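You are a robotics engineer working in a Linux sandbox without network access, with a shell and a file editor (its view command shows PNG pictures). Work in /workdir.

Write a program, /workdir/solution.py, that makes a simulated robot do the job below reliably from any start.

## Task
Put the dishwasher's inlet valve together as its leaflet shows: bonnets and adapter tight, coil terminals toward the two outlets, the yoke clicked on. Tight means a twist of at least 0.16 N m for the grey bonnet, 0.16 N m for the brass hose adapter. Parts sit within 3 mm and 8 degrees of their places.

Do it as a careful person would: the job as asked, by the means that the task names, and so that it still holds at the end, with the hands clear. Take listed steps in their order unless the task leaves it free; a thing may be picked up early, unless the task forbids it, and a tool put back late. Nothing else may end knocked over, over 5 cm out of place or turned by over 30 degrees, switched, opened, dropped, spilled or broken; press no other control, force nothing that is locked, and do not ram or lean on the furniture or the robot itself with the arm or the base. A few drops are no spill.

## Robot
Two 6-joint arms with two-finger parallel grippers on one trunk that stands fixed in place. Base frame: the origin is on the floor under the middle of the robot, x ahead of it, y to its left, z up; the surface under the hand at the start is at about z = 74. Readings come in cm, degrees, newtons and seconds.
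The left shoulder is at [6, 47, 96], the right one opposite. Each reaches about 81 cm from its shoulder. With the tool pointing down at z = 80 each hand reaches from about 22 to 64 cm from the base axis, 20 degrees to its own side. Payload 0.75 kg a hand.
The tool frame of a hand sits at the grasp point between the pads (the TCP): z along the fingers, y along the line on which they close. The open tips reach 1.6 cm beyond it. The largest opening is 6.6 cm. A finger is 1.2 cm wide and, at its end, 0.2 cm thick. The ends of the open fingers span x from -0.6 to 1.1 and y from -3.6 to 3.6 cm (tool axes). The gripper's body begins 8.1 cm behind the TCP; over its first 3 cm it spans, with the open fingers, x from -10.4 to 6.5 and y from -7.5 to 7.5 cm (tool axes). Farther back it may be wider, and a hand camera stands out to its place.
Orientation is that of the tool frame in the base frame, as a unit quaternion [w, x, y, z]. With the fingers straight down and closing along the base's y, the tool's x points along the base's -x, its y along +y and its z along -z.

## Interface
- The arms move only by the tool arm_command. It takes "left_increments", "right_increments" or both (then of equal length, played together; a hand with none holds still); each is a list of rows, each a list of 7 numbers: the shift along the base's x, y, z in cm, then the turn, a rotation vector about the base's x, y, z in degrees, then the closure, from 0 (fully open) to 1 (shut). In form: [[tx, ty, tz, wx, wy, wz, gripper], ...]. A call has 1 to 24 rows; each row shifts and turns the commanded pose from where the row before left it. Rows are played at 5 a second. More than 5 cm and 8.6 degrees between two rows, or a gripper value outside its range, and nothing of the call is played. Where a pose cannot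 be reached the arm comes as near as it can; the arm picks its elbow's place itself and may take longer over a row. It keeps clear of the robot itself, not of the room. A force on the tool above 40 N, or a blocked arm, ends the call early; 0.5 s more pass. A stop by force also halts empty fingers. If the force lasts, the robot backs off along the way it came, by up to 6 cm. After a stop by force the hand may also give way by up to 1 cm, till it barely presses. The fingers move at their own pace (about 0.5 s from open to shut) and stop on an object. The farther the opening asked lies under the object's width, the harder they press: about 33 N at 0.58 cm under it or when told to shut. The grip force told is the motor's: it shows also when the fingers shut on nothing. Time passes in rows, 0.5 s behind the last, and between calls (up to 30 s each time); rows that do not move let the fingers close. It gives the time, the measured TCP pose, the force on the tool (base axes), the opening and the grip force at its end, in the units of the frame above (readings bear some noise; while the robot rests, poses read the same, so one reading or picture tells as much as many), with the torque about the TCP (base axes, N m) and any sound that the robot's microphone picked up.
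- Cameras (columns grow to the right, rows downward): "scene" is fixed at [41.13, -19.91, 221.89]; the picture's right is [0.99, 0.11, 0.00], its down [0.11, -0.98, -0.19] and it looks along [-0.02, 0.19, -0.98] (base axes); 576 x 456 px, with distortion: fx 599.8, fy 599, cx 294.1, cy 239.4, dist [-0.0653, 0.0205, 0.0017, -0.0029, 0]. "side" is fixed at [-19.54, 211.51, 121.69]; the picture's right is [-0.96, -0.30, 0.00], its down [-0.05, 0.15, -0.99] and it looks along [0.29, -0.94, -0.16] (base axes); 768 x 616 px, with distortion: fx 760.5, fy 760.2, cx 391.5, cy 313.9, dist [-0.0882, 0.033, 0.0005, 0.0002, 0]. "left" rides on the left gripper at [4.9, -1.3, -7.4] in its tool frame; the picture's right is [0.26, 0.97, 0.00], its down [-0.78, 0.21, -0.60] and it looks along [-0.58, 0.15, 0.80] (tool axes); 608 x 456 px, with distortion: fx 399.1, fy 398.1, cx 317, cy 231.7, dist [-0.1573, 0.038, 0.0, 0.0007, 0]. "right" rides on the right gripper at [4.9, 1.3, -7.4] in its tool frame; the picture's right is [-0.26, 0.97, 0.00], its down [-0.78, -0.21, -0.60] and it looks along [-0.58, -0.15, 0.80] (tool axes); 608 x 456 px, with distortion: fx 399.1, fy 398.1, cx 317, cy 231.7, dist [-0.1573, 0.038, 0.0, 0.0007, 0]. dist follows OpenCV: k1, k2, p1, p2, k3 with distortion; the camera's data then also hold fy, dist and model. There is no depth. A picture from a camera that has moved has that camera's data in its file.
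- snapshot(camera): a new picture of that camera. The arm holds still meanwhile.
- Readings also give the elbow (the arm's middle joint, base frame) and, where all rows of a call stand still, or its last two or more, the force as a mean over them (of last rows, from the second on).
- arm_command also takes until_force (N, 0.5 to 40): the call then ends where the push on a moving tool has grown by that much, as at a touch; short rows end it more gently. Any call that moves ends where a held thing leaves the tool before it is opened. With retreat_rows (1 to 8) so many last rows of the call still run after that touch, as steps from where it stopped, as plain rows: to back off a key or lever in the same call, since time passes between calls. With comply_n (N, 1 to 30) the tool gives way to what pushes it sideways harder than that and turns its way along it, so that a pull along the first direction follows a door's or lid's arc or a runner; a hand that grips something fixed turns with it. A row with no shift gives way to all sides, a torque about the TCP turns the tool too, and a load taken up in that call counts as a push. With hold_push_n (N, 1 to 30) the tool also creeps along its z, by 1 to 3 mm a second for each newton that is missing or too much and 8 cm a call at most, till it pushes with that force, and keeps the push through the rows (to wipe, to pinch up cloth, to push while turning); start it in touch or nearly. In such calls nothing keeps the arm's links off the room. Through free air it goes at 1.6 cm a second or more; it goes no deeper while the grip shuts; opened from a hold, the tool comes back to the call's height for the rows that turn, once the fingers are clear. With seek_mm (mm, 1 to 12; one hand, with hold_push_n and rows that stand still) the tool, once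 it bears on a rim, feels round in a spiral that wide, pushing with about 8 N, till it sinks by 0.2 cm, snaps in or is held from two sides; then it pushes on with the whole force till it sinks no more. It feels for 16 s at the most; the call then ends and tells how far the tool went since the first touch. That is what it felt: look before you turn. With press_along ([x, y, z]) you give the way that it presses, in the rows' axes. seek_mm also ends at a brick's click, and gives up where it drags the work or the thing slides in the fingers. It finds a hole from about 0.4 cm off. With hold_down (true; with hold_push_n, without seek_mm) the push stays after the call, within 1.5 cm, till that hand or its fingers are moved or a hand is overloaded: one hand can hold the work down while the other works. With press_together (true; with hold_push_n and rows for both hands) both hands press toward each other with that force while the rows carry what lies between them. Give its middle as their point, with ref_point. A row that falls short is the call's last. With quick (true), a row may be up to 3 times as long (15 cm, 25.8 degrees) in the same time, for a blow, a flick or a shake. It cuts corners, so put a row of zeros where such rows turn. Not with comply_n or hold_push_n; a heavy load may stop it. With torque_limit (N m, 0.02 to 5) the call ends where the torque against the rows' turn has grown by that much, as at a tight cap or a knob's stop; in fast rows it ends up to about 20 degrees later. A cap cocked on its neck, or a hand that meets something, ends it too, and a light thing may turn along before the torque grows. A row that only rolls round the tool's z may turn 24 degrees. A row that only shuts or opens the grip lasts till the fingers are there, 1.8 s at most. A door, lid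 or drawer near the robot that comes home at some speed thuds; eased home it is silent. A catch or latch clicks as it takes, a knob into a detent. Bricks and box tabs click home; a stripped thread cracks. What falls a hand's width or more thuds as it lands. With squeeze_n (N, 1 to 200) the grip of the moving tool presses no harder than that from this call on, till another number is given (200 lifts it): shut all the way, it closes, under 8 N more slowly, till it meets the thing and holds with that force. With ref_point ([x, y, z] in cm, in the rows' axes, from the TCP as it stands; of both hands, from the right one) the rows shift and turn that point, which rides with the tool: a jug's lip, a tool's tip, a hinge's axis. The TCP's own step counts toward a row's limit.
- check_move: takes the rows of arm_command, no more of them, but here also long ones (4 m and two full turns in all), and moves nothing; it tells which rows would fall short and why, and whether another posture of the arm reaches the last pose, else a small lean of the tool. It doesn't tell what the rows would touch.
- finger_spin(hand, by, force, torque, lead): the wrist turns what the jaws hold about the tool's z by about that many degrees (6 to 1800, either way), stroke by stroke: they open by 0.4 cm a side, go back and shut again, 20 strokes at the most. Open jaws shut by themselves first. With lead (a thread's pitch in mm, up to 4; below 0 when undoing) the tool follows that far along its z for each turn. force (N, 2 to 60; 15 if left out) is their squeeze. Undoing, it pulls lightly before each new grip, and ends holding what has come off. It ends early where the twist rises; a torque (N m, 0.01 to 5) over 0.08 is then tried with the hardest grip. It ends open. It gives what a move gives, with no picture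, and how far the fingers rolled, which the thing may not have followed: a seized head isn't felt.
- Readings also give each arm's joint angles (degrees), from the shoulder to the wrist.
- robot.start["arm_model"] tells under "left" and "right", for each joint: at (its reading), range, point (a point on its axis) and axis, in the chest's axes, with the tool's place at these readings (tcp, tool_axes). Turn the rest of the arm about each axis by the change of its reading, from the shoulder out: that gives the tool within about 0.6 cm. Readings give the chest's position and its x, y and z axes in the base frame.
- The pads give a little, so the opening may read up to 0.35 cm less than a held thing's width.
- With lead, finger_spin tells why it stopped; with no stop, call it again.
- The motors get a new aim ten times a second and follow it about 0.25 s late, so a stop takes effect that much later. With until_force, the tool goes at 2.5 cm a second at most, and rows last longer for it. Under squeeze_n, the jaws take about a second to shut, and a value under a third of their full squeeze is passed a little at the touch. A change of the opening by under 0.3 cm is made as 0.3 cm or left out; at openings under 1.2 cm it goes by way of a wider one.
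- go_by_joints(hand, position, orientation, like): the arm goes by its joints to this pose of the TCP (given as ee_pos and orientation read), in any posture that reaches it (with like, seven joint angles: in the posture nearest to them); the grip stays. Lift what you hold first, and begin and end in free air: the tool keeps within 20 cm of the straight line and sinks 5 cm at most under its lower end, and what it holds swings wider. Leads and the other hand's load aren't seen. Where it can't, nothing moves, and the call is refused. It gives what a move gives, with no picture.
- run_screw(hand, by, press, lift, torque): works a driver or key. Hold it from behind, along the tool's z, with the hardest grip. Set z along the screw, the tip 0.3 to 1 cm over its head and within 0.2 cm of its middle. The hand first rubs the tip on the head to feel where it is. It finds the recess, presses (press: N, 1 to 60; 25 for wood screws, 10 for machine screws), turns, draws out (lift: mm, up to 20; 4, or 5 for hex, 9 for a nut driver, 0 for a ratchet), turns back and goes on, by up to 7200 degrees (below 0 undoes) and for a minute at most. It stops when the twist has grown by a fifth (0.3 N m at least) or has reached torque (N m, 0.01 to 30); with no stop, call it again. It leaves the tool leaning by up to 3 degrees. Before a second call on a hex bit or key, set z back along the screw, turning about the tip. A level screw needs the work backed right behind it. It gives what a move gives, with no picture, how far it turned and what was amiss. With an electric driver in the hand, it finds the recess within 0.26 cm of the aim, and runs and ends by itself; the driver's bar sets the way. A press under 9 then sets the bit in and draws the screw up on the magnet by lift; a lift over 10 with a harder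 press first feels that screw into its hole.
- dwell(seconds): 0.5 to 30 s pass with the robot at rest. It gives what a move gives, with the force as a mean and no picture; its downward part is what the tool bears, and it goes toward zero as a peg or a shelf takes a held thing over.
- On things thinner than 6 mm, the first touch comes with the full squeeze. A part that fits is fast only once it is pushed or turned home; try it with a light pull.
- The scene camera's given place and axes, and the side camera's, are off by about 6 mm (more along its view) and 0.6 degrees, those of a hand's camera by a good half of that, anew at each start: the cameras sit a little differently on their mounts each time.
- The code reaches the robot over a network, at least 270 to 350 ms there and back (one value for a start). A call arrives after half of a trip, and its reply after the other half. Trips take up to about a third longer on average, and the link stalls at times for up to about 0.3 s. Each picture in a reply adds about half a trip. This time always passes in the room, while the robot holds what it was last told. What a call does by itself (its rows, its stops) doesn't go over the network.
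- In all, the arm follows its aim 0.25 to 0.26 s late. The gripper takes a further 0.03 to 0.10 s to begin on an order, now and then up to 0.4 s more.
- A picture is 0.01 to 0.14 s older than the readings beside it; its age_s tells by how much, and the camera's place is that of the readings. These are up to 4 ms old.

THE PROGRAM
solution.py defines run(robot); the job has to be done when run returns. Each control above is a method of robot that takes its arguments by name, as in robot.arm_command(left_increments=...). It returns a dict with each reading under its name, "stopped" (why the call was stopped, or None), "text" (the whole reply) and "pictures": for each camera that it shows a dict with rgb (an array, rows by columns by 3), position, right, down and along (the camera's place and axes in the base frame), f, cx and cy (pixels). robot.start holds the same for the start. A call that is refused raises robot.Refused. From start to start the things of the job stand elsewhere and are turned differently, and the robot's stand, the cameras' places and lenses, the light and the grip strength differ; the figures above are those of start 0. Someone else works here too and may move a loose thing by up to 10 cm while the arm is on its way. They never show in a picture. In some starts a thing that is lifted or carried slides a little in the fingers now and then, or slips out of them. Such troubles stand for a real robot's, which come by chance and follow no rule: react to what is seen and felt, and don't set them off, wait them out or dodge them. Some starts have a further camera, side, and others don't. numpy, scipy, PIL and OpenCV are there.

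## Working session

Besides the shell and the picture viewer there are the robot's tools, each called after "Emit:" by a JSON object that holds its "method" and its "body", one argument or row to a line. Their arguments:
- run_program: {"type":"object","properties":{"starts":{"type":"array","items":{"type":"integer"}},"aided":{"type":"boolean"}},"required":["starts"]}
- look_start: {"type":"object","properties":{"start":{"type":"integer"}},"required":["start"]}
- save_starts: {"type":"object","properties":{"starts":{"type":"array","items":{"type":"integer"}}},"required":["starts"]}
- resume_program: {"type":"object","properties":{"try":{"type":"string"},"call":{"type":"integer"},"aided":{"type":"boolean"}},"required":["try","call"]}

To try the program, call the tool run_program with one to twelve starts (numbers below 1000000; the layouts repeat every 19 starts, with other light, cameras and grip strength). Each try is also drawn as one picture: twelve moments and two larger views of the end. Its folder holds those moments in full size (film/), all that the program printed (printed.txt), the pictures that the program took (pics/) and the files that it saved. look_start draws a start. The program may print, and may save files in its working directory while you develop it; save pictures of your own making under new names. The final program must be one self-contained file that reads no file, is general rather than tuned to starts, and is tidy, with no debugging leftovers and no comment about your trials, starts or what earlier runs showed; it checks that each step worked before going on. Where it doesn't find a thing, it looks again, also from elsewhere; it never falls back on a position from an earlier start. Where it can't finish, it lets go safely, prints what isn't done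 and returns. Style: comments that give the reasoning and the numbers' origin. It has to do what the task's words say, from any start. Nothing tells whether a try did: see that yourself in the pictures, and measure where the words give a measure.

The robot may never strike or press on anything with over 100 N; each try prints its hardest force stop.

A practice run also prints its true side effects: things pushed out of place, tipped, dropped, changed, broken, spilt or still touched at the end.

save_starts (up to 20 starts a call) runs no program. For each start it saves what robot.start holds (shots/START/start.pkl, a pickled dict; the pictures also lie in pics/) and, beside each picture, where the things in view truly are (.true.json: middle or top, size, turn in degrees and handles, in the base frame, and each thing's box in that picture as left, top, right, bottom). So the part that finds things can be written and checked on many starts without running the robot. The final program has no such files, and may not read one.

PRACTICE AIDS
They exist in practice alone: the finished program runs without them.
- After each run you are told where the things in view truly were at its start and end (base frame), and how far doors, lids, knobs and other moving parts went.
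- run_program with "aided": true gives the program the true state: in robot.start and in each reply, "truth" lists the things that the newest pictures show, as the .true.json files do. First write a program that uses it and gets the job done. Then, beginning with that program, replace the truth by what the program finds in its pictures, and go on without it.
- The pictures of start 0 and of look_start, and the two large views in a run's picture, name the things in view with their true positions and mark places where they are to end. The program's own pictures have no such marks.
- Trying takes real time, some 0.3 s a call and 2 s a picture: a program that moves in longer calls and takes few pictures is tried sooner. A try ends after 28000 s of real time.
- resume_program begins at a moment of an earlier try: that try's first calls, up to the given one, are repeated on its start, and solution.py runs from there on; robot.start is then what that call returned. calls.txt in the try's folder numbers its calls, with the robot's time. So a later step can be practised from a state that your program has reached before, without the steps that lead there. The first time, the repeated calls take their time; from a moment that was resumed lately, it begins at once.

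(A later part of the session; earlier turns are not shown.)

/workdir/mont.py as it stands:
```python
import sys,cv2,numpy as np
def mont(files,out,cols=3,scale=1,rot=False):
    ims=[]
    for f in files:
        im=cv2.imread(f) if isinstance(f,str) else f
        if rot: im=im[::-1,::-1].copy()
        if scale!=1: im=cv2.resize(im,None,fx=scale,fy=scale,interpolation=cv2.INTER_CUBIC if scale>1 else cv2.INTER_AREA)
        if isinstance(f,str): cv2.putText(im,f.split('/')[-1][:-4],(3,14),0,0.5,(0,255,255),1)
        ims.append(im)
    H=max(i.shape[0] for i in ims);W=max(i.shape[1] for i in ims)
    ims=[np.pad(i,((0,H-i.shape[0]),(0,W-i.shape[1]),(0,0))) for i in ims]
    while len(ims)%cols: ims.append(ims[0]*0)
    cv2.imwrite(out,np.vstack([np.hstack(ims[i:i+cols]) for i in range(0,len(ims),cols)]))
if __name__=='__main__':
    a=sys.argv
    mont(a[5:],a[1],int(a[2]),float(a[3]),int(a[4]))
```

```bash
cd /workdir && ls -la . src runs v | head -120
```

```text
.:
total 484
drwxr-xr-x  9 agent agent   4096 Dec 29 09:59 .
drwxr-xr-x 22 root  root    4096 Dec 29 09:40 ..
drwxr-xr-x  2 agent agent   4096 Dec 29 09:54 __pycache__
-rw-r--r--  1 agent agent    847 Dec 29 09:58 body.par
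-rw-r--r--  1 agent agent     36 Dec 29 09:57 build.sh
-rw-r--r--  1 agent agent 400683 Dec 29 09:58 calib.pkl
-rw-r--r--  1 agent agent   3051 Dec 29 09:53 dev.py
-rw-r--r--  1 agent agent   1502 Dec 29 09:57 fitbody.py
-rw-r--r--  1 agent agent   1529 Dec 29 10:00 fitfing.py
-rw-r--r--  1 agent agent   1161 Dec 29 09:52 kin.py
-rw-r--r--  1 agent agent    809 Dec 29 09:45 mont.py
drwxr-xr-x  2 agent agent   4096 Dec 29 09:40 pics
drwxr-xr-x  8 agent agent   4096 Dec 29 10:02 runs
drwxr-xr-x 21 agent agent   4096 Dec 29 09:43 shots
-rw-r--r--  1 agent agent   1467 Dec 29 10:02 solution.py
drwxr-xr-x  2 agent agent   4096 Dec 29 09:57 src
drwxr-xr-x  3 agent agent   4096 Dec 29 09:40 start0
-rw-r--r--  1 agent agent   3463 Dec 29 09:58 tools.py
drwxr-xr-x  2 agent agent   4096 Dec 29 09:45 v
-rw-r--r--  1 agent agent  14686 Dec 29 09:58 work.py

runs:
total 32
drwxr-xr-x 8 agent agent 4096 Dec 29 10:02 .
drwxr-xr-x 9 agent agent 4096 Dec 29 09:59 ..
drwxr-xr-x 4 agent agent 4096 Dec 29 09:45 002_start0
drwxr-xr-x 4 agent agent 4096 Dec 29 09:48 003_start0
drwxr-xr-x 4 agent agent 4096 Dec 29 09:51 004_start0
drwxr-xr-x 4 agent agent 4096 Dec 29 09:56 005_start16
drwxr-xr-x 4 agent agent 4096 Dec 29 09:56 005_start17
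drwxr-xr-x 4 agent agent 4096 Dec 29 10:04 006_start0

src:
total 28
drwxr-xr-x 2 agent agent  4096 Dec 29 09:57 .
drwxr-xr-x 9 agent agent  4096 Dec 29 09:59 ..
-rw-r--r-- 1 agent agent  1790 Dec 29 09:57 a_geom.py
-rw-r--r-- 1 agent agent 12896 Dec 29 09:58 b_vision.py

v:
total 12828
drwxr-xr-x 2 agent agent    4096 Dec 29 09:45 .
drwxr-xr-x 9 agent agent    4096 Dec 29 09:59 ..
-rw-r--r-- 1 agent agent 2009799 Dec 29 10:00 a.png
-rw-r--r-- 1 agent agent 3812953 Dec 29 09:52 b.png
-rw-r--r-- 1 agent agent 3703375 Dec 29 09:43 scenesA.png
-rw-r--r-- 1 agent agent 3592912 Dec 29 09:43 scenesB.png
```

```bash
cd /workdir && cat src/a_geom.py src/b_vision.py build.sh
```

```text
import cv2
import numpy as np
from scipy.spatial.transform import Rotation

# ----------------------------------------------------------------------------
# Poses are 4 x 4 matrices; lengths are in cm and angles in degrees.
# ----------------------------------------------------------------------------
X, Y, Z = np.eye(3)
inv = np.linalg.inv


def norm(v):
    return float(np.linalg.norm(v))


def unit(v):
    return np.asarray(v, float) / max(norm(v), 1e-9)


def wrap(angle, period=360.0):
    return (angle + period / 2) % period - period / 2


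def rot(vector):
    """Rotation matrix of a rotation vector."""
    return cv2.Rodrigues(np.radians(np.asarray(vector, float)))[0]


def rotvec(matrix):
    return np.degrees(Rotation.from_matrix(matrix[:3, :3]).as_rotvec())


def pose(position=(0, 0, 0), rotation=None):
    result = np.eye(4)
    result[:3, 3] = position
    if rotation is not None:
        result[:3, :3] = rotation
    return result


def shift(x=0.0, y=0.0, z=0.0):
    return pose((x, y, z))


def turn(vector):
    return pose(rotation=rot(vector))


def step(six):
    """The small motion given by a shift and a rotation vector."""
    return pose(six[:3], rot(six[3:]))


def six(motion):
    return np.r_[motion[:3, 3], rotvec(motion)]


def apply(frame, points):
    return np.asarray(points, float) @ frame[:3, :3].T + frame[:3, 3]


def angle_between(a, b):
    return float(np.degrees(np.arctan2(norm(np.cross(a, b)), np.dot(a, b))))


def swing(a, b):
    """The shortest rotation that takes direction a to direction b."""
    return rot(unit(np.cross(a, b)) * angle_between(a, b))


def heading(v):
    return float(np.degrees(np.arctan2(v[1], v[0])))


def toward(angle):
    return np.array([np.cos(np.radians(angle)), np.sin(np.radians(angle)), 0.0])


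# ----------------------------------------------------------------------------
# Edge models, and how they are matched to a picture
# ----------------------------------------------------------------------------
class Shape:
    """Sampled edges of a thing, with the solids that hide them."""

    SKIN = 0.03  # solids are shrunk by this much, so that they don't hide their own edges

    def __init__(self, spacing=0.25):
        self.spacing = spacing
        self.creases = []  # point, tangent, weight
        self.walls = []    # point on the axis, axis, radius, slope, weight
        self.tubes = []    # foot, axis, length, bore radius, outer radius
        self.blocks = []   # rows of (outward normal, offset)

    def _count(self, length, least):
        return max(least, int(length / self.spacing + 0.5))

    def ring(self, radius, z, at=np.eye(4), weight=1.0):
        count = self._count(2 * np.pi * radius, 12)
        for a in np.arange(count) * 360 / count:
            out = toward(a)
            self.creases.append(np.r_[apply(at, radius * out + z * Z), at[:3, :3] @ np.cross(Z, out), weight])

    def line(self, a, b, at=np.eye(4), weight=1.0):
        a, b = apply(at, [a, b])
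        count = self._count(norm(b - a) / 1.5, 2)
        for s in (np.arange(count) + 0.5) / count:
            self.creases.append(np.r_[a + s * (b - a), unit(b - a), weight])

    def wall(self, r0, z0, r1, z1, at=np.eye(4), weight=1.0):
        """A cone or cylinder, of which the two outlines are seen."""
        count = self._count(z1 - z0, 2)
        for s in (np.arange(count) + 0.5) / count:
            self.walls.append(np.r_[apply(at, (z0 + s * (z1 - z0)) * Z), at[:3, 2],
                                    r0 + s * (r1 - r0), (r1 - r0) / (z1 - z0), weight])

    def tube(self, bore, radius, z0, z1, at=np.eye(4)):
        self.tubes.append(np.r_[apply(at, (z0 + self.SKIN) * Z), at[:3, 2], z1 - z0 - 2 * self.SKIN,
                                bore + self.SKIN if bore else 0.0, radius - self.SKIN])

    def barrel(self, radius, z0, z1, bore=0.0, at=np.eye(4), weight=1.0):
        self.wall(radius, z0, radius, z1, at, weight)
        self.tube(bore, radius, z0, z1, at)

    def block(self, low, high, at=np.eye(4)):
        normals = np.r_[at[:3, :3].T, -at[:3, :3].T]
        self.blocks.append(np.c_[normals, np.r_[high, np.negative(low)] + normals @ at[:3, 3] - self.SKIN])

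    def frame(self, low, high, z, at=np.eye(4), weight=1.0, corner=0.0):
        """The four sides of a level rectangle."""
        for y in (low[1], high[1]):
            self.line((low[0] + corner, y, z), (high[0] - corner, y, z), at, weight)
        for x in (low[0], high[0]):
            self.line((x, low[1] + corner, z), (x, high[1] - corner, z), at, weight)

    def box(self, low, high, weight=1.0, corner=0.0, foot=True):
        """A box; a rounded edge is drawn where its bulge lies, 0.3 radii inside the sharp one."""
        low, high = np.add(low, 0.3 * corner), np.subtract(high, 0.3 * corner)
        self.block(low, high)
        for z in (low[2], high[2])[0 if foot else 1:]:
            self.frame(low, high, z, weight=weight, corner=corner)
        for x in (low[0], high[0]):
            for y in (low[1], high[1]):
                self.line((x, y, low[2] + corner), (x, y, high[2] - corner), weight=weight)

    def done(self):
        self.creases = np.reshape(self.creases, (-1, 7))
        self.walls = np.reshape(self.walls, (-1, 9))
        self.tubes = np.reshape(self.tubes, (-1, 9))
        self.blocks = np.reshape(self.blocks, (-1, 6, 4))
        return self

    def edges(self, eye):
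        """Points, tangents and weights of all edges, for an eye given in the shape's frame."""
        centre, axis, (radius, slope, weight) = self.walls[:, :3], self.walls[:, 3:6], self.walls[:, 6:].T
        height = np.sum((eye - centre) * axis, 1)
        out = eye - centre - height[:, None] * axis
        distance = np.linalg.norm(out, axis=1) + 1e-9
        out /= distance[:, None]
        cos = (radius + slope * height) / distance
        sin = np.sqrt(np.clip(1 - cos ** 2, 0, 1))
        rows = [self.creases]
        for side in (-1, 1):
            spoke = cos[:, None] * out + side * sin[:, None] * np.cross(axis, out)
            rows.append(np.c_[centre + radius[:, None] * spoke, axis + slope[:, None] * spoke, weight * (sin > 0)])
        rows = np.concatenate(rows)
        return rows[:, :3], rows[:, 3:6], rows[:, 6]

    def hides(self, eye, points):
        """Which of the points lie behind or within one of the solids."""
        rays = points - eye
        hidden = np.zeros(len(points), bool)
        if len(self.tubes):
            axis, (length, bore, radius) = self.tubes[:, 3:6], self.tubes[:, 6:].T
            start = eye - self.tubes[:, :3]
            z0, dz = np.sum(start * axis, 1), rays @ axis.T + 1e-9
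            a = np.sum(rays ** 2, 1)[:, None] - dz ** 2 + 1e-9
            b = (rays @ start.T - z0 * dz) / a
            c = b * b - (np.sum(start ** 2, 1) - z0 ** 2) / a
            outer, inner = (np.sqrt(np.maximum(c + r ** 2 / a, 0)) for r in (radius, bore))
            enter = np.maximum(np.maximum(np.minimum(-z0 / dz, (length - z0) / dz), -b - outer), 0)
            leave = np.minimum(np.minimum(np.maximum(-z0 / dz, (length - z0) / dz), outer - b), 1)
            hidden |= np.any((leave > enter + 1e-6) & ((enter < -b - inner) | (leave > inner - b)), 1)
        if len(self.blocks):
            normals = self.blocks[..., :3]
            speed = (rays @ normals.reshape(-1, 3).T).reshape(len(points), -1, 6) + 1e-9
            cut = (self.blocks[..., 3] - normals @ eye) / speed
            hidden |= np.any(np.where(speed > 0, cut, 1).min(2).clip(max=1)
                             > np.where(speed < 0, cut, 0).max(2).clip(min=0), 1)
        return hidden


class Picture:
    """A camera picture with its lens and its gradients."""

    def __init__(self, data):
        self.rgb = np.ascontiguousarray(data["rgb"])
        self.height, self.width = self.rgb.shape[:2]
        self.focal = np.array([data["f"], data.get("fy", data["f"])])
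        self.centre = np.array([data["cx"], data["cy"]])
        self.dist = np.array(data.get("dist", np.zeros(5)), float)
        self.given = pose(data["position"], Rotation.from_matrix(
            np.c_[data["right"], data["down"], data["along"]]).as_matrix())
        # Brightness and two colour differences; shadows leave no edge in the latter, so they count more.
        mix = np.array([[0.33, 0.34, 0.33], [0.8, -0.8, 0.0], [0.4, 0.4, -0.8]], np.float32)
        self.planes = cv2.GaussianBlur(cv2.transform(self.rgb.astype(np.float32), mix), (0, 0), 0.7)
        self.planes[..., 1:] = cv2.GaussianBlur(self.planes[..., 1:], (0, 0), 0.7)
        self.du = cv2.Scharr(self.planes, -1, 1, 0, scale=1 / 32)
        self.dv = cv2.Scharr(self.planes, -1, 0, 1, scale=1 / 32)
        # Most of a picture is plain, so the median gradient measures the grain.
        self.grain = float(np.median(np.linalg.norm(self.du[::3, ::3], axis=2))) + 0.15
        self.maps = None

    def project(self, points):
        """Pixels of points given in the camera's frame."""
        points = np.asarray(points, float)
        xy = np.clip(points[..., :2] / np.maximum(points[..., 2:], 0.1), -1.5, 1.5)
        x, y = xy[..., 0], xy[..., 1]
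        k1, k2, p1, p2, k3 = self.dist
        r2 = x * x + y * y
        scale = 1 + r2 * (k1 + r2 * (k2 + r2 * k3))
        return self.centre + self.focal * np.stack([x * scale + 2 * p1 * x * y + p2 * (r2 + 2 * x * x),
                                                    y * scale + 2 * p2 * x * y + p1 * (r2 + 2 * y * y)], -1)

    def rays(self, pixels):
        pixels = np.asarray(pixels, float)
        rays = np.concatenate([(pixels - self.centre) / self.focal, np.ones(pixels.shape[:-1] + (1,))], -1)
        for _ in range(10):
            rays[..., :2] += (pixels - self.project(rays)) / self.focal
        return rays

    def inside(self, pixels, margin=3):
        return np.all((pixels > margin) & (pixels < (self.width - 1 - margin, self.height - 1 - margin)), -1)

    @staticmethod
    def sample(image, pixels):
        return cv2.remap(image, pixels.astype(np.float32), None, cv2.INTER_LINEAR, borderMode=cv2.BORDER_REPLICATE)

    def strength(self, pixels, normals):
        """How strong an edge with the given normal is at each pixel (one row of pixels to a normal)."""
        along = normals[:, None, ::-1] * (1, -1)
        du, dv = (sum(self.sample(g, pixels + k * along) for k in (-1.2, 0, 1.2)) / 3 for g in (self.du, self.dv))
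        nu, nv = normals[:, None, :1], normals[:, None, 1:]
        across, askew = np.sum((du * nu + dv * nv) ** 2, 2), np.sum((du * nv - dv * nu) ** 2, 2)
        return np.sqrt(np.maximum(across - 2 * askew, 0)) / self.grain

    def nearest_edges(self, pixels, normals, reach):
        """For each pixel the offset along its normal to the likeliest edge, and that edge's quality (0 to 1)."""
        pitch = 0.5 if reach < 5 else 1.0
        offsets = np.arange(-reach - pitch, reach + 1.5 * pitch, pitch)
        s = self.strength(pixels[:, None] + offsets[:, None] * normals[:, None], normals)
        before, here, after = s[:, :-2], s[:, 1:-1], s[:, 2:]
        merit = ((here > before) & (here >= after)) * np.sqrt(np.clip(here - 2, 0, 30))
        merit *= np.exp(-(offsets[1:-1] / reach) ** 2)
        rows, best = np.arange(len(s)), merit.argmax(1)
        before, here, after = before[rows, best], here[rows, best], after[rows, best]
        fine = (after - before) / np.maximum(4 * here - 2 * before - 2 * after, 1e-6)
        return offsets[best + 1] + pitch * fine.clip(-1, 1), (merit[rows, best] > 0) * np.clip((here - 2) / 4, 0, 1)

    def edge_maps(self):
        """For each of eight normal directions, how near to a clear edge of that direction each pixel is."""
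        if self.maps is None:
            uu, uv, vv = (np.sum(a * b, 2) for a, b in ((self.du, self.du), (self.du, self.dv), (self.dv, self.dv)))
            self.maps = []
            for angle in np.arange(8) * 22.5:
                c, s, _ = toward(angle)
                across = np.float32(c * c) * uu + np.float32(2 * c * s) * uv + np.float32(s * s) * vv
                level = np.sqrt(np.maximum(across - 5 * (uu + vv - across), 0)) / self.grain
                level = cv2.dilate(np.clip(level / 4 - 0.5, 0, 1), np.ones((3, 3)))
                self.maps.append(cv2.GaussianBlur(level, (0, 0), 1.0))
        return self.maps

    def best_shifts(self, pixels, normals, weights, reach):
        """The mean match of an outline for each shift of up to `reach` pixels (rows, columns)."""
        maps = [np.pad(m, reach) for m in self.edge_maps()]
        bins = np.round(np.arctan2(normals[:, 1], normals[:, 0]) * 8 / np.pi).astype(int) % 8
        total = np.zeros((2 * reach + 1,) * 2, np.float32)
        for (u, v), k, weight in zip(np.round(pixels).astype(int), bins, weights):
            total += np.float32(weight) * maps[k][v:v + 2 * reach + 1, u:u + 2 * reach + 1]
        return total / max(weights.sum(), 1e-6)

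    def outline(self, shape, place, others=(), blind=None):
        """The visible edge points of a shape at `place` in the camera's frame.

        `others` lists (shape, place) of what may stand in front. Returns the points' indices, the points
        in the shape's frame, their pixels, their normals in the picture and their weights.
        """
        eye = inv(place)[:3, 3]
        points, tangents, weights = shape.edges(eye)
        seen = apply(place, points)
        pixels = self.project(seen)
        keep = np.flatnonzero(self.inside(pixels) & (seen[:, 2] > 1) & (weights > 0))
        if blind is not None:
            keep = keep[~blind[pixels[keep, 1].astype(int), pixels[keep, 0].astype(int)]]
        for other, other_place in [(shape, place), *others]:
            if len(keep):
                back = inv(other_place)
                keep = keep[~other.hides(back[:3, 3], apply(back, seen[keep]))]
        along = self.project(seen[keep] + 0.01 * tangents[keep] @ place[:3, :3].T) - pixels[keep]
        normals = along[:, ::-1] * (1, -1) / (np.linalg.norm(along, axis=1, keepdims=True) + 1e-9)
        return keep, points[keep], pixels[keep], normals, weights[keep]

    def slopes(self, place, points, normals):
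        """Pixels moved along the normals for each cm and degree that the shape moves in its own frame."""
        seen = apply(place, points)
        base = self.project(seen)
        by_shift = np.stack([np.sum((self.project(seen + 0.01 * axis) - base) * normals, 1) * 100
                             for axis in place[:3, :3].T], 1)
        return np.c_[by_shift, np.radians(np.cross(points, by_shift))]


def robust(residuals, scale):
    """Tukey's weights."""
    return np.clip(1 - (residuals / scale) ** 2, 0, 1) ** 2
cd /workdir; cat src/*.py > work.py
```

```bash
cd /workdir && cat dev.py kin.py tools.py
```

```text
import numpy as np, pickle, time, os
from scipy.spatial.transform import Rotation as Rot
np.set_printoptions(precision=2,suppress=True,linewidth=170)
DOWN=np.diag([-1.,1.,-1.])
def q2R(q): return Rot.from_quat([q[1],q[2],q[3],q[0]]).as_matrix()
def rv(v): return Rot.from_rotvec(np.radians(v)).as_matrix()
def vr(R): return np.degrees(Rot.from_matrix(R).as_rotvec())
class D:
    def __init__(s,robot):
        s.robot=robot; s.r=robot.start; s.log=[]; s.g={'left':0,'right':0}; s.truth=robot.start.get('truth')
    def call(s,name,**k):
        r=getattr(s.robot,name)(**k)
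        if 'left_ee_pos' in r: s.r=r
        if r.get('truth'): s.truth=r['truth']
        s.log.append((name,k,r,{a:b for a,b in s.r.items() if a not in('pictures',)}))
        return r
    def p(s,h): return np.array(s.r[h+'_ee_pos'])
    def R(s,h): return q2R(s.r[h+'_orientation'])
    def show(s,h,tag=''):
        r=s.r; print(tag,r['t'],s.p(h),vr(s.R(h)@DOWN.T),'F',r[h+'_force'],'T',r[h+'_wrist_torque'],'w',r[h+'_gripper_width'],r[h+'_grip_force'],r['stopped'],{k:v for k,v in r.items() if not k.startswith(('left','right','chest')) and k not in('t','text','stopped','pictures','truth','arm_model')})
    def rel(s,h,d,w=(0,0,0),g=None,n=None,tail=0,**k):
        if g is not None: s.g[h]=g
        d=np.array(d,float);w=np.array(w,float)
        n=n or int(max(1,np.ceil(np.linalg.norm(d)/3),np.ceil(np.linalg.norm(w)/7)))
        rows=[[*(d/n),*(w/n),s.g[h]]]*n+[[0]*6+[s.g[h]]]*tail
        for i in range(0,len(rows),24): r=s.call('arm_command',**{h+'_increments':rows[i:i+24]},**k)
        return r
    def move(s,h,p,R,g=None,**k):
        return s.rel(h,np.array(p)-s.p(h),vr(R@s.R(h).T),g,**k)
    def snap(s,c): return s.call('snapshot',camera=c)
    def thing(s,n,i=0): return [t for t in s.truth if n in t['name']][i]
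    def save(s): pickle.dump((s.robot.start,s.log),open('log.pkl','wb'))

from kin import fk,ik,SH,jread
class D2(D):
    """keeps the commanded pose and checks paths"""
    def __init__(s,robot):
        super().__init__(robot); s.c={h:(s.p(h),s.R(h)) for h in('left','right')}
    def ok(s,h,p,R):
        q=ik(h,p,R); p2,_=fk(h,q)
        return np.linalg.norm(p2-p)<0.05 and 14<q[4]<124 and q[1]<68 and 14<q[2]<170 and abs(q[3])<170 and abs(q[5])<170
    def path(s,h,p,R,step=3):
        p0,R0=s.c[h]; d=np.array(p)-p0; w=vr(R@R0.T)
        n=int(max(1,np.ceil(np.linalg.norm(d)/step),np.ceil(np.linalg.norm(w)/7)))
        return [(p0+d*k/n,rv(w*k/n)@R0) for k in range(1,n+1)]
    def play(s,h,poses,g=None,**k):
        if g is not None: s.g[h]=g
        rows=[]; p0,R0=s.c[h]
        for p,R in poses: rows.append([*(p-p0),*vr(R@R0.T),s.g[h]]); p0,R0=p,R
        for i in range(0,len(rows),24): r=s.call('arm_command',**{h+'_increments':rows[i:i+24]},**k)
        s.c[h]=(p0,R0) if not r['stopped'] else (s.p(h),s.R(h))
        return r
    def go(s,h,p,R,g=None,step=3,tail=0,**k):
        P=s.path(h,np.array(p,float),R,step)
        if not all(s.ok(h,*x) for x in P): return None
        return s.play(h,P+P[-1:]*tail,g,**k)
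import numpy as np
from scipy.spatial.transform import Rotation as Rot
def Rz(a): c,s=np.cos(np.radians(a)),np.sin(np.radians(a)); return np.array([[c,-s,0],[s,c,0],[0,0,1.]])
def Ry(a): c,s=np.cos(np.radians(a)),np.sin(np.radians(a)); return np.array([[c,0,s],[0,1,0],[-s,0,c]])
UP,OFF,FORE,HAND=30.585,11.227,30.0,19.97
SH={'left':np.array([6,47,96.]),'right':np.array([6,-47,96.])}
def fk(h,q):
    R=Rz(q[0]); e=SH[h]+R@Ry(q[1]+OFF)[:,2]*UP
    R=R@Ry(q[1]+q[2]); w=e+R[:,2]*FORE
    R=R@Rz(q[3])@Ry(q[4])@Rz(q[5])
    return w+R[:,2]*HAND,R
def ik(h,p,R):
    w=p-R[:,2]*HAND-SH[h]; r=np.hypot(w[0],w[1]); d=np.linalg.norm(w)
    q0=np.degrees(np.arctan2(w[1],w[0]))
    a=np.degrees(np.arccos(np.clip((UP**2+d*d-FORE**2)/(2*UP*d),-1,1))); b=np.degrees(np.arccos(np.clip((FORE**2+d*d-UP**2)/(2*FORE*d),-1,1)))
    e=np.degrees(np.arctan2(r,w[2])); q1=e-a-OFF; q2=e+b-q1
    M=(Rz(q0)@Ry(q1+q2)).T@R
    return np.array([q0,q1,q2,np.degrees(np.arctan2(M[1,2],M[0,2])),np.degrees(np.arccos(M[2,2])),np.degrees(np.arctan2(M[2,1],-M[2,0]))])
def jread(h,r):
    q=np.array(r[h+'_joint angles'])[[0,1,3,4,5,6]]
    return q*[-1,1,1,-1,1,-1] if h=='left' else q
import pickle,sys
from work import *
np.set_printoptions(precision=2,suppress=True,linewidth=170)
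from mont import mont
def tool_of(s,h):
    q=s[h+'_orientation']; return pose(s[h+'_ee_pos'],Rotation.from_quat([*q[1:],q[0]]).as_matrix())
def snaps(run):
    st,log=pickle.load(open(f'/workdir/runs/{run}/log.pkl','rb')); out=[]
    for n,k,r,s in log:
        if n=='snapshot': out.append((k['camera'],r['pictures'][k['camera']],s,r.get('truth')))
    return st,out
def true_pose(t):
    return pose([*t['centre'][:2],74],rot([0,0,t['yaw']]))
def draw(pic,items,scale=2,blind=None,im=None):
    if im is None: im=cv2.resize(pic.rgb[:,:,::-1],None,fx=scale,fy=scale,interpolation=cv2.INTER_CUBIC)
    for i,(sh,pl) in enumerate(items):
        k,P,uv,n,w=pic.outline(sh,pl,[x for j,x in enumerate(items) if j!=i],blind)
        for u in uv: cv2.circle(im,tuple(np.round(((u+0.5)*scale-0.5)*16).astype(int)),16,[(255,0,255),(0,255,0),(0,255,255),(255,255,0)][i%4],-1,cv2.LINE_AA,4)
    return im
def dark(pic):
    m=(pic.planes[...,0]<50).astype(np.uint8); m=cv2.morphologyEx(m,cv2.MORPH_OPEN,np.ones((15,15)))
    n,l=cv2.connectedComponents(m); ids=set(l[-1])|set(l[130:,0])|set(l[200:,-1]); ids.discard(0)
    return cv2.dilate(np.isin(l,list(ids)).astype(np.uint8),np.ones((9,9)))>0
def fit(pic,sh,pl,reaches=(16,12,8,6,4,3,2,2),blind=None,sig=(1,1,1,5,5,5),others=()):
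    for r in reaches:
        k,P,uv,n,w=pic.outline(sh,pl,others,blind)
        if len(k)<6: return pl,0,0
        e,q=pic.nearest_edges(uv,n,r); J=pic.slopes(pl,P,n); x=np.zeros(6)
        for it in range(4):
            W=w*q*robust(e-J@x,r*(1.5,1,.7,.6)[it])
            x=np.linalg.solve(J.T@(J*W[:,None])+np.diag(1/np.array(sig)**2)*r*r/4,J.T@(W*e))
        pl=pl@step(x)
    return pl,(w*q*robust(e-J@x,1.5)).sum()/w.sum(),len(k)
def fitdims(make,par,free,views,iters=8,reach=3,sig=(1,1,1,5,5,5),verbose=True):
    """views: list of [pic,place,blind]"""
    for it in range(iters):
        sh=make(**par); shs=[]
        for f in free:
            for dlt in (0.002,-0.002):
                s2=make(**{**par,f:par[f]+dlt})
                if len(s2.creases)==len(sh.creases) and len(s2.walls)==len(sh.walls): break
            shs.append((s2,dlt))
        H=np.eye(len(free))*10; g=np.zeros(len(free)); sc=[]
        for v in views:
            pic,pl,blind=v[:3]
            pl,s,_=fit(pic,sh,pl,(reach,2),blind,sig); v[1]=pl; sc.append(s)
            k,P,uv,n,w=pic.outline(sh,pl,(),blind)
            if len(k)<10: continue
            e,q=pic.nearest_edges(uv,n,reach); W=w*q*robust(e,reach*(1.2 if it<iters/2 else 0.7)); J=pic.slopes(pl,P,n); eye=inv(pl)[:3,3]
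            K=np.stack([np.sum((pic.project(apply(pl,s2.edges(eye)[0][k]))-uv)*n,1)/dlt for s2,dlt in shs],1)
            A=J.T@(J*W[:,None])+np.diag(1/np.array(sig)**2);B=J.T@(K*W[:,None])
            H+=K.T@(K*W[:,None])-B.T@np.linalg.solve(A,B); g+=K.T@(W*e)-B.T@np.linalg.solve(A,J.T@(W*e))
        x=np.linalg.solve(H,g)*1.3
        for f,d in zip(free,x): par[f]+=d
    sd=np.sqrt(np.diag(inv(H)))
    if verbose: print(' '.join(f'{f}={par[f]:.3f}({s:.3f})' for f,s in zip(free,sd)),'score',np.mean(sc).round(2))
    return par
def coarse(pic,sh,pl,blind,reach=30):
    k,P,uv,n,w=pic.outline(sh,pl,(),blind)
    if len(k)<6: return pl
    m=pic.best_shifts(uv,n,w,reach); v,u=np.unravel_index(m.argmax(),m.shape)
    c=uv.mean(0); a,b=pic.rays([c,c+(u-reach,v-reach)])
    return pose(rotation=swing(a,b))@pl
```

```bash
cd /workdir && cat fitbody.py body.par fitfing.py solution.py mont.py; ls start0 start0/pics shots/0 shots/0/pics; cat start0/pics/000_right.true.json 2>/dev/null | head -50; python3 -c "
import json
for t in json.load(open('shots/0/pics/000_scene.true.json')): print(t)
" | head -40
```

```text
from tools import *
par=dict(px=6.2,y0=-4.0,y1=6.05,pt=0.2,hx=5.4,hy0=-3.2,hy1=5.25,hr=0.25,sx=3.2,sy=-1.5,iy=4.4,sr=1.6,sb=1.25,sz=3.0,sf=2.4,dr=0.35,br=1.8,bz=1.9,ir=1.3,ib=1.0,iz=5.0,jr=1.45,jz=2.5,oz=1.1,orr=0.55,oy=-6.05,cw=0.9,cz=1.7,dw=0.9,dz=1.7,st=1.65,it=1.3,oe=0.45)
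def make(px,y0,y1,pt,hx,hy0,hy1,hr,sx,sy,iy,sr,sb,sz,sf,dr,br,bz,ir,ib,iz,jr,jz,oz,orr,oy,cw,cz,dw,dz,st,it,oe):
    s=Shape(); s.frame((-px,y0),(px,y1),pt)
    for x in (-1,1):
        for y in (hy0,hy1): s.ring(hr,pt,shift(x*hx,y))
        at=shift(x*sx,sy); s.ring(sr,sz,at); s.ring(sb,sz,at); s.ring(dr,sf,at,2)
        s.barrel(br,pt,bz,0,at); s.ring(br,pt,at); s.tube(0,sr,bz,sf,at); s.tube(sb,sr,sf,sz,at); s.wall(st,bz+0.3,st,sz-.1,at)
        at=shift(x*sx,sy,oz)@turn([90,0,0]); s.barrel(orr,br,sy-oy-1.3,0,at); s.tube(0,orr,br,sy-oy-.3,at); s.ring(oe,sy-oy,at)
    at=shift(0,iy); s.ring(ir,iz,at); s.ring(ib,iz,at); s.tube(ib,ir,jz,iz,at); s.wall(it,iz-1.2,it,iz-.1,at); s.barrel(jr,pt,jz,0,at); s.ring(jr,pt,at)
    s.block((-sx,sy-cw,pt),(sx,sy+cw,cz)); s.block((-dw,sy,pt),(dw,iy,dz))
    for x in (-1,1):
        s.line((-sx,sy+x*cw,cz),(sx,sy+x*cw,cz),weight=.5); s.line((x*dw,sy+cw,dz),(x*dw,iy,dz),weight=.5)
    return s.done()
if __name__=='__main__':
    st,S=snaps('005_start17'); B=true_pose([t for t in st['truth'] if 'body' in t['name']][0])
    ims=[]
    for h,d,s,_ in S[4:10]:
        pic=Picture(d); ims.append(draw(pic,[(make(**par),inv(pic.given)@B)],1,dark(pic)))
    mont(ims,'v/a.png',3)
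��D}�(�px��numpy._core.multiarray��scalar����numpy��dtype����f8�����R�(K�<�NNNJ����J����Kt�bCqȁ�>�@���R��y0�hh
C��4������R��y1�hh
C)�j�@���R��pt�hh
C�~�~s�?���R��hx�hh
Cڒ���@���R��hy0�hh
C��l�i�����R��hy1�hh
C�����@���R��hr�hh
CB�uJ��?���R��sx�G@�sy�G�iy�hh
C\�w�ޙ@���R��sr�hh
CFD�vm��?���R��sb�hh
C�\8�i|�?���R��sz�hh
C&za�2@���R��sf�hh
C)>�8��@���R��dr�hh
C-J�?���R��br�hh
C_�Em���?���R��bz�G@�������ir�hh
CR��?���R��ib�hh
C�Oe�+�?���R��iz�G@�jr�hh
CV�K5�?���R��jz�G@�oz�hh
C῞R���?���R��orr�hh
C���y���?���R��oy�hh
C��{Q�����R��cw�hh
C`Ko_�?���R��cz�hh
C���̦��?���R��dw�hh
C��\RC4�?���R��dz�hh
C۴fl��?���R��st�hh
CcJ�	���?���R��it�hh
C��ѩ%>�?���R��oe�hh
Cu�-Ξ�?���R�u.from tools import *
from scipy.optimize import least_squares
NOM={h:pose((4.9,-s*1.3,-7.4)) for h,s in (('left',1),('right',-1))}
sets=[]
def add(h,L):
    d,s,w=L[0]; sets.append([inv(tool_of(s,h))@Picture(d).given,[(Picture(d),w) for d,s,w in L],h])
for run in ('005_start17','005_start16'):
    st,S=snaps(run)
    for h in ('left','right'):
        L=[x for x in S if x[0]==h][:4]; add(h,[(d,s,6.6*(1-g)) for (_,d,s,_),g in zip(L,(.25,.5,.75,0))]); print([s[h+'_gripper_width'] for _,d,s,_ in L])
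st,S=snaps('003_start0'); add('left',[(d,s,6.6*(1-g)) for (_,d,s,_),g in zip(S[:5],(0,.2,.4,.6,.8))])
for i in range(16):
    st=pickle.load(open(f'shots/{i}/start.pkl','rb'))
    for h in ('left','right'): add(h,[(st['pictures'][h],st,6.6)])
for h in NOM: print(h,np.mean([s[0] for s in sets if s[2]==h],0).round(4))
def make(p,w):
    xa,xb,zt,y0,t,a1,a2,c,cy,cy0,cx0=p; s=Shape(0.1); 
    for k in (-1,1):
        y=k*(w/2+y0); P=np.array([xa,y+k*t,zt]); D=np.array([a1,k*a2,-1]); Q=np.array([xb+cx0,y+k*cy0,zt]); E=np.array([-c,k*cy,-1])
        for u in np.linspace(.15,2.2,14): s.creases.append(np.r_[P+u*D,unit(D),1])
        for u in np.linspace(.15,3.5,14): s.creases.append(np.r_[Q+u*E,unit(E),1])
        if w>2:
            for u in np.linspace(.2,.8,8): s.creases.append(np.r_[xb+u*(xa-xb),y,zt,X,1])
    return s.done()
if __name__=='__main__':
    p=np.array([.6,-.6,1.6,0,.2,.25,.4,.25]); offs=np.zeros((len(sets),6))
    mont([draw(s[1][0][0],[(make(p,s[1][0][1]),inv(s[0]))],1) for s in sets[:9]],'v/a.png',3)
import sys; sys.path.insert(0,'/workdir')
from dev import *
def run(robot):
    d=D2(robot); rng=np.random.default_rng(2); h='left'
    def err(p,R): return np.r_[(d.p(h)-p)*10,vr(d.R(h)@R.T)]
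    def q(): return ik(h,d.p(h),d.R(h))
    try:
        d.go('right',[35,-36,100],DOWN)
        for t in range(7):
            while True:
                c=np.array([rng.uniform(28,45),rng.uniform(0,14),84]); hd=np.degrees(np.arctan2(*(c-SH[h])[1::-1]))
                R=rv([0,0,hd])@rv([rng.uniform(-8,8),-rng.choice([0,0,25]),0])@rv([0,0,rng.uniform(-90,90)])@DOWN
                if d.go(h,c+[0,0,3],R): break
            qt=ik(h,c,R); print('target',qt)
            d.go(h,c,R,step=1); print(' go',err(c,R),qt-q())
            d.go(h,c,R,tail=3); print(' wait',err(c,R),qt-q())
            qc=qt.copy(); B=np.array([.9,1.8,1.4,.9,.7,.9])
            if t%2:
                s=np.sign(ik(h,c-[0,0,1],R)-qt); s[[0,3,5]]=1
                for it in range(4):
                    d.play(h,[fk(h,qc-B*s*f) for f in (1,1,.5,.2,0,0,0)]); print(' A',err(c,R),qc-q()); qc+=qt-q()
            else:
                for it in range(4):
                    d.play(h,[fk(h,qc+B*f*.7) for f in (1,-.9,.8,-.7,.6,-.5,.4,-.3,.2,-.1,0)]); print(' C',err(c,R),qc-q()); qc+=qt-q()
            p0=d.p(h);R0=d.R(h); pc,Rc=d.c[h]
            for k in range(1,4):
                d.go(h,pc-[0,0,.5*k],Rc,step=.2); print(' down',err(p0-[0,0,.5*k],R0),ik(h,*d.c[h])-q())
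    finally: d.save()
import sys,cv2,numpy as np
def mont(files,out,cols=3,scale=1,rot=False):
    ims=[]
    for f in files:
        im=cv2.imread(f) if isinstance(f,str) else f
        if rot: im=im[::-1,::-1].copy()
        if scale!=1: im=cv2.resize(im,None,fx=scale,fy=scale,interpolation=cv2.INTER_CUBIC if scale>1 else cv2.INTER_AREA)
        if isinstance(f,str): cv2.putText(im,f.split('/')[-1][:-4],(3,14),0,0.5,(0,255,255),1)
        ims.append(im)
    H=max(i.shape[0] for i in ims);W=max(i.shape[1] for i in ims)
    ims=[np.pad(i,((0,H-i.shape[0]),(0,W-i.shape[1]),(0,0))) for i in ims]
    while len(ims)%cols: ims.append(ims[0]*0)
    cv2.imwrite(out,np.vstack([np.hstack(ims[i:i+cols]) for i in range(0,len(ims),cols)]))
if __name__=='__main__':
    a=sys.argv
    mont(a[5:],a[1],int(a[2]),float(a[3]),int(a[4]))
shots/0:
pics
start.pkl

shots/0/pics:
000_left.json
000_left.png
000_left.true.json
000_right.json
000_right.png
000_right.true.json
000_scene.json
000_scene.png
000_scene.true.json
000_side.json
000_side.png
000_side.true.json

start0:
pics

start0/pics:
000_left.json
000_left.png
000_right.json
000_right.png
000_scene.json
000_scene.png
000_side.json
000_side.png
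time_s
things
```

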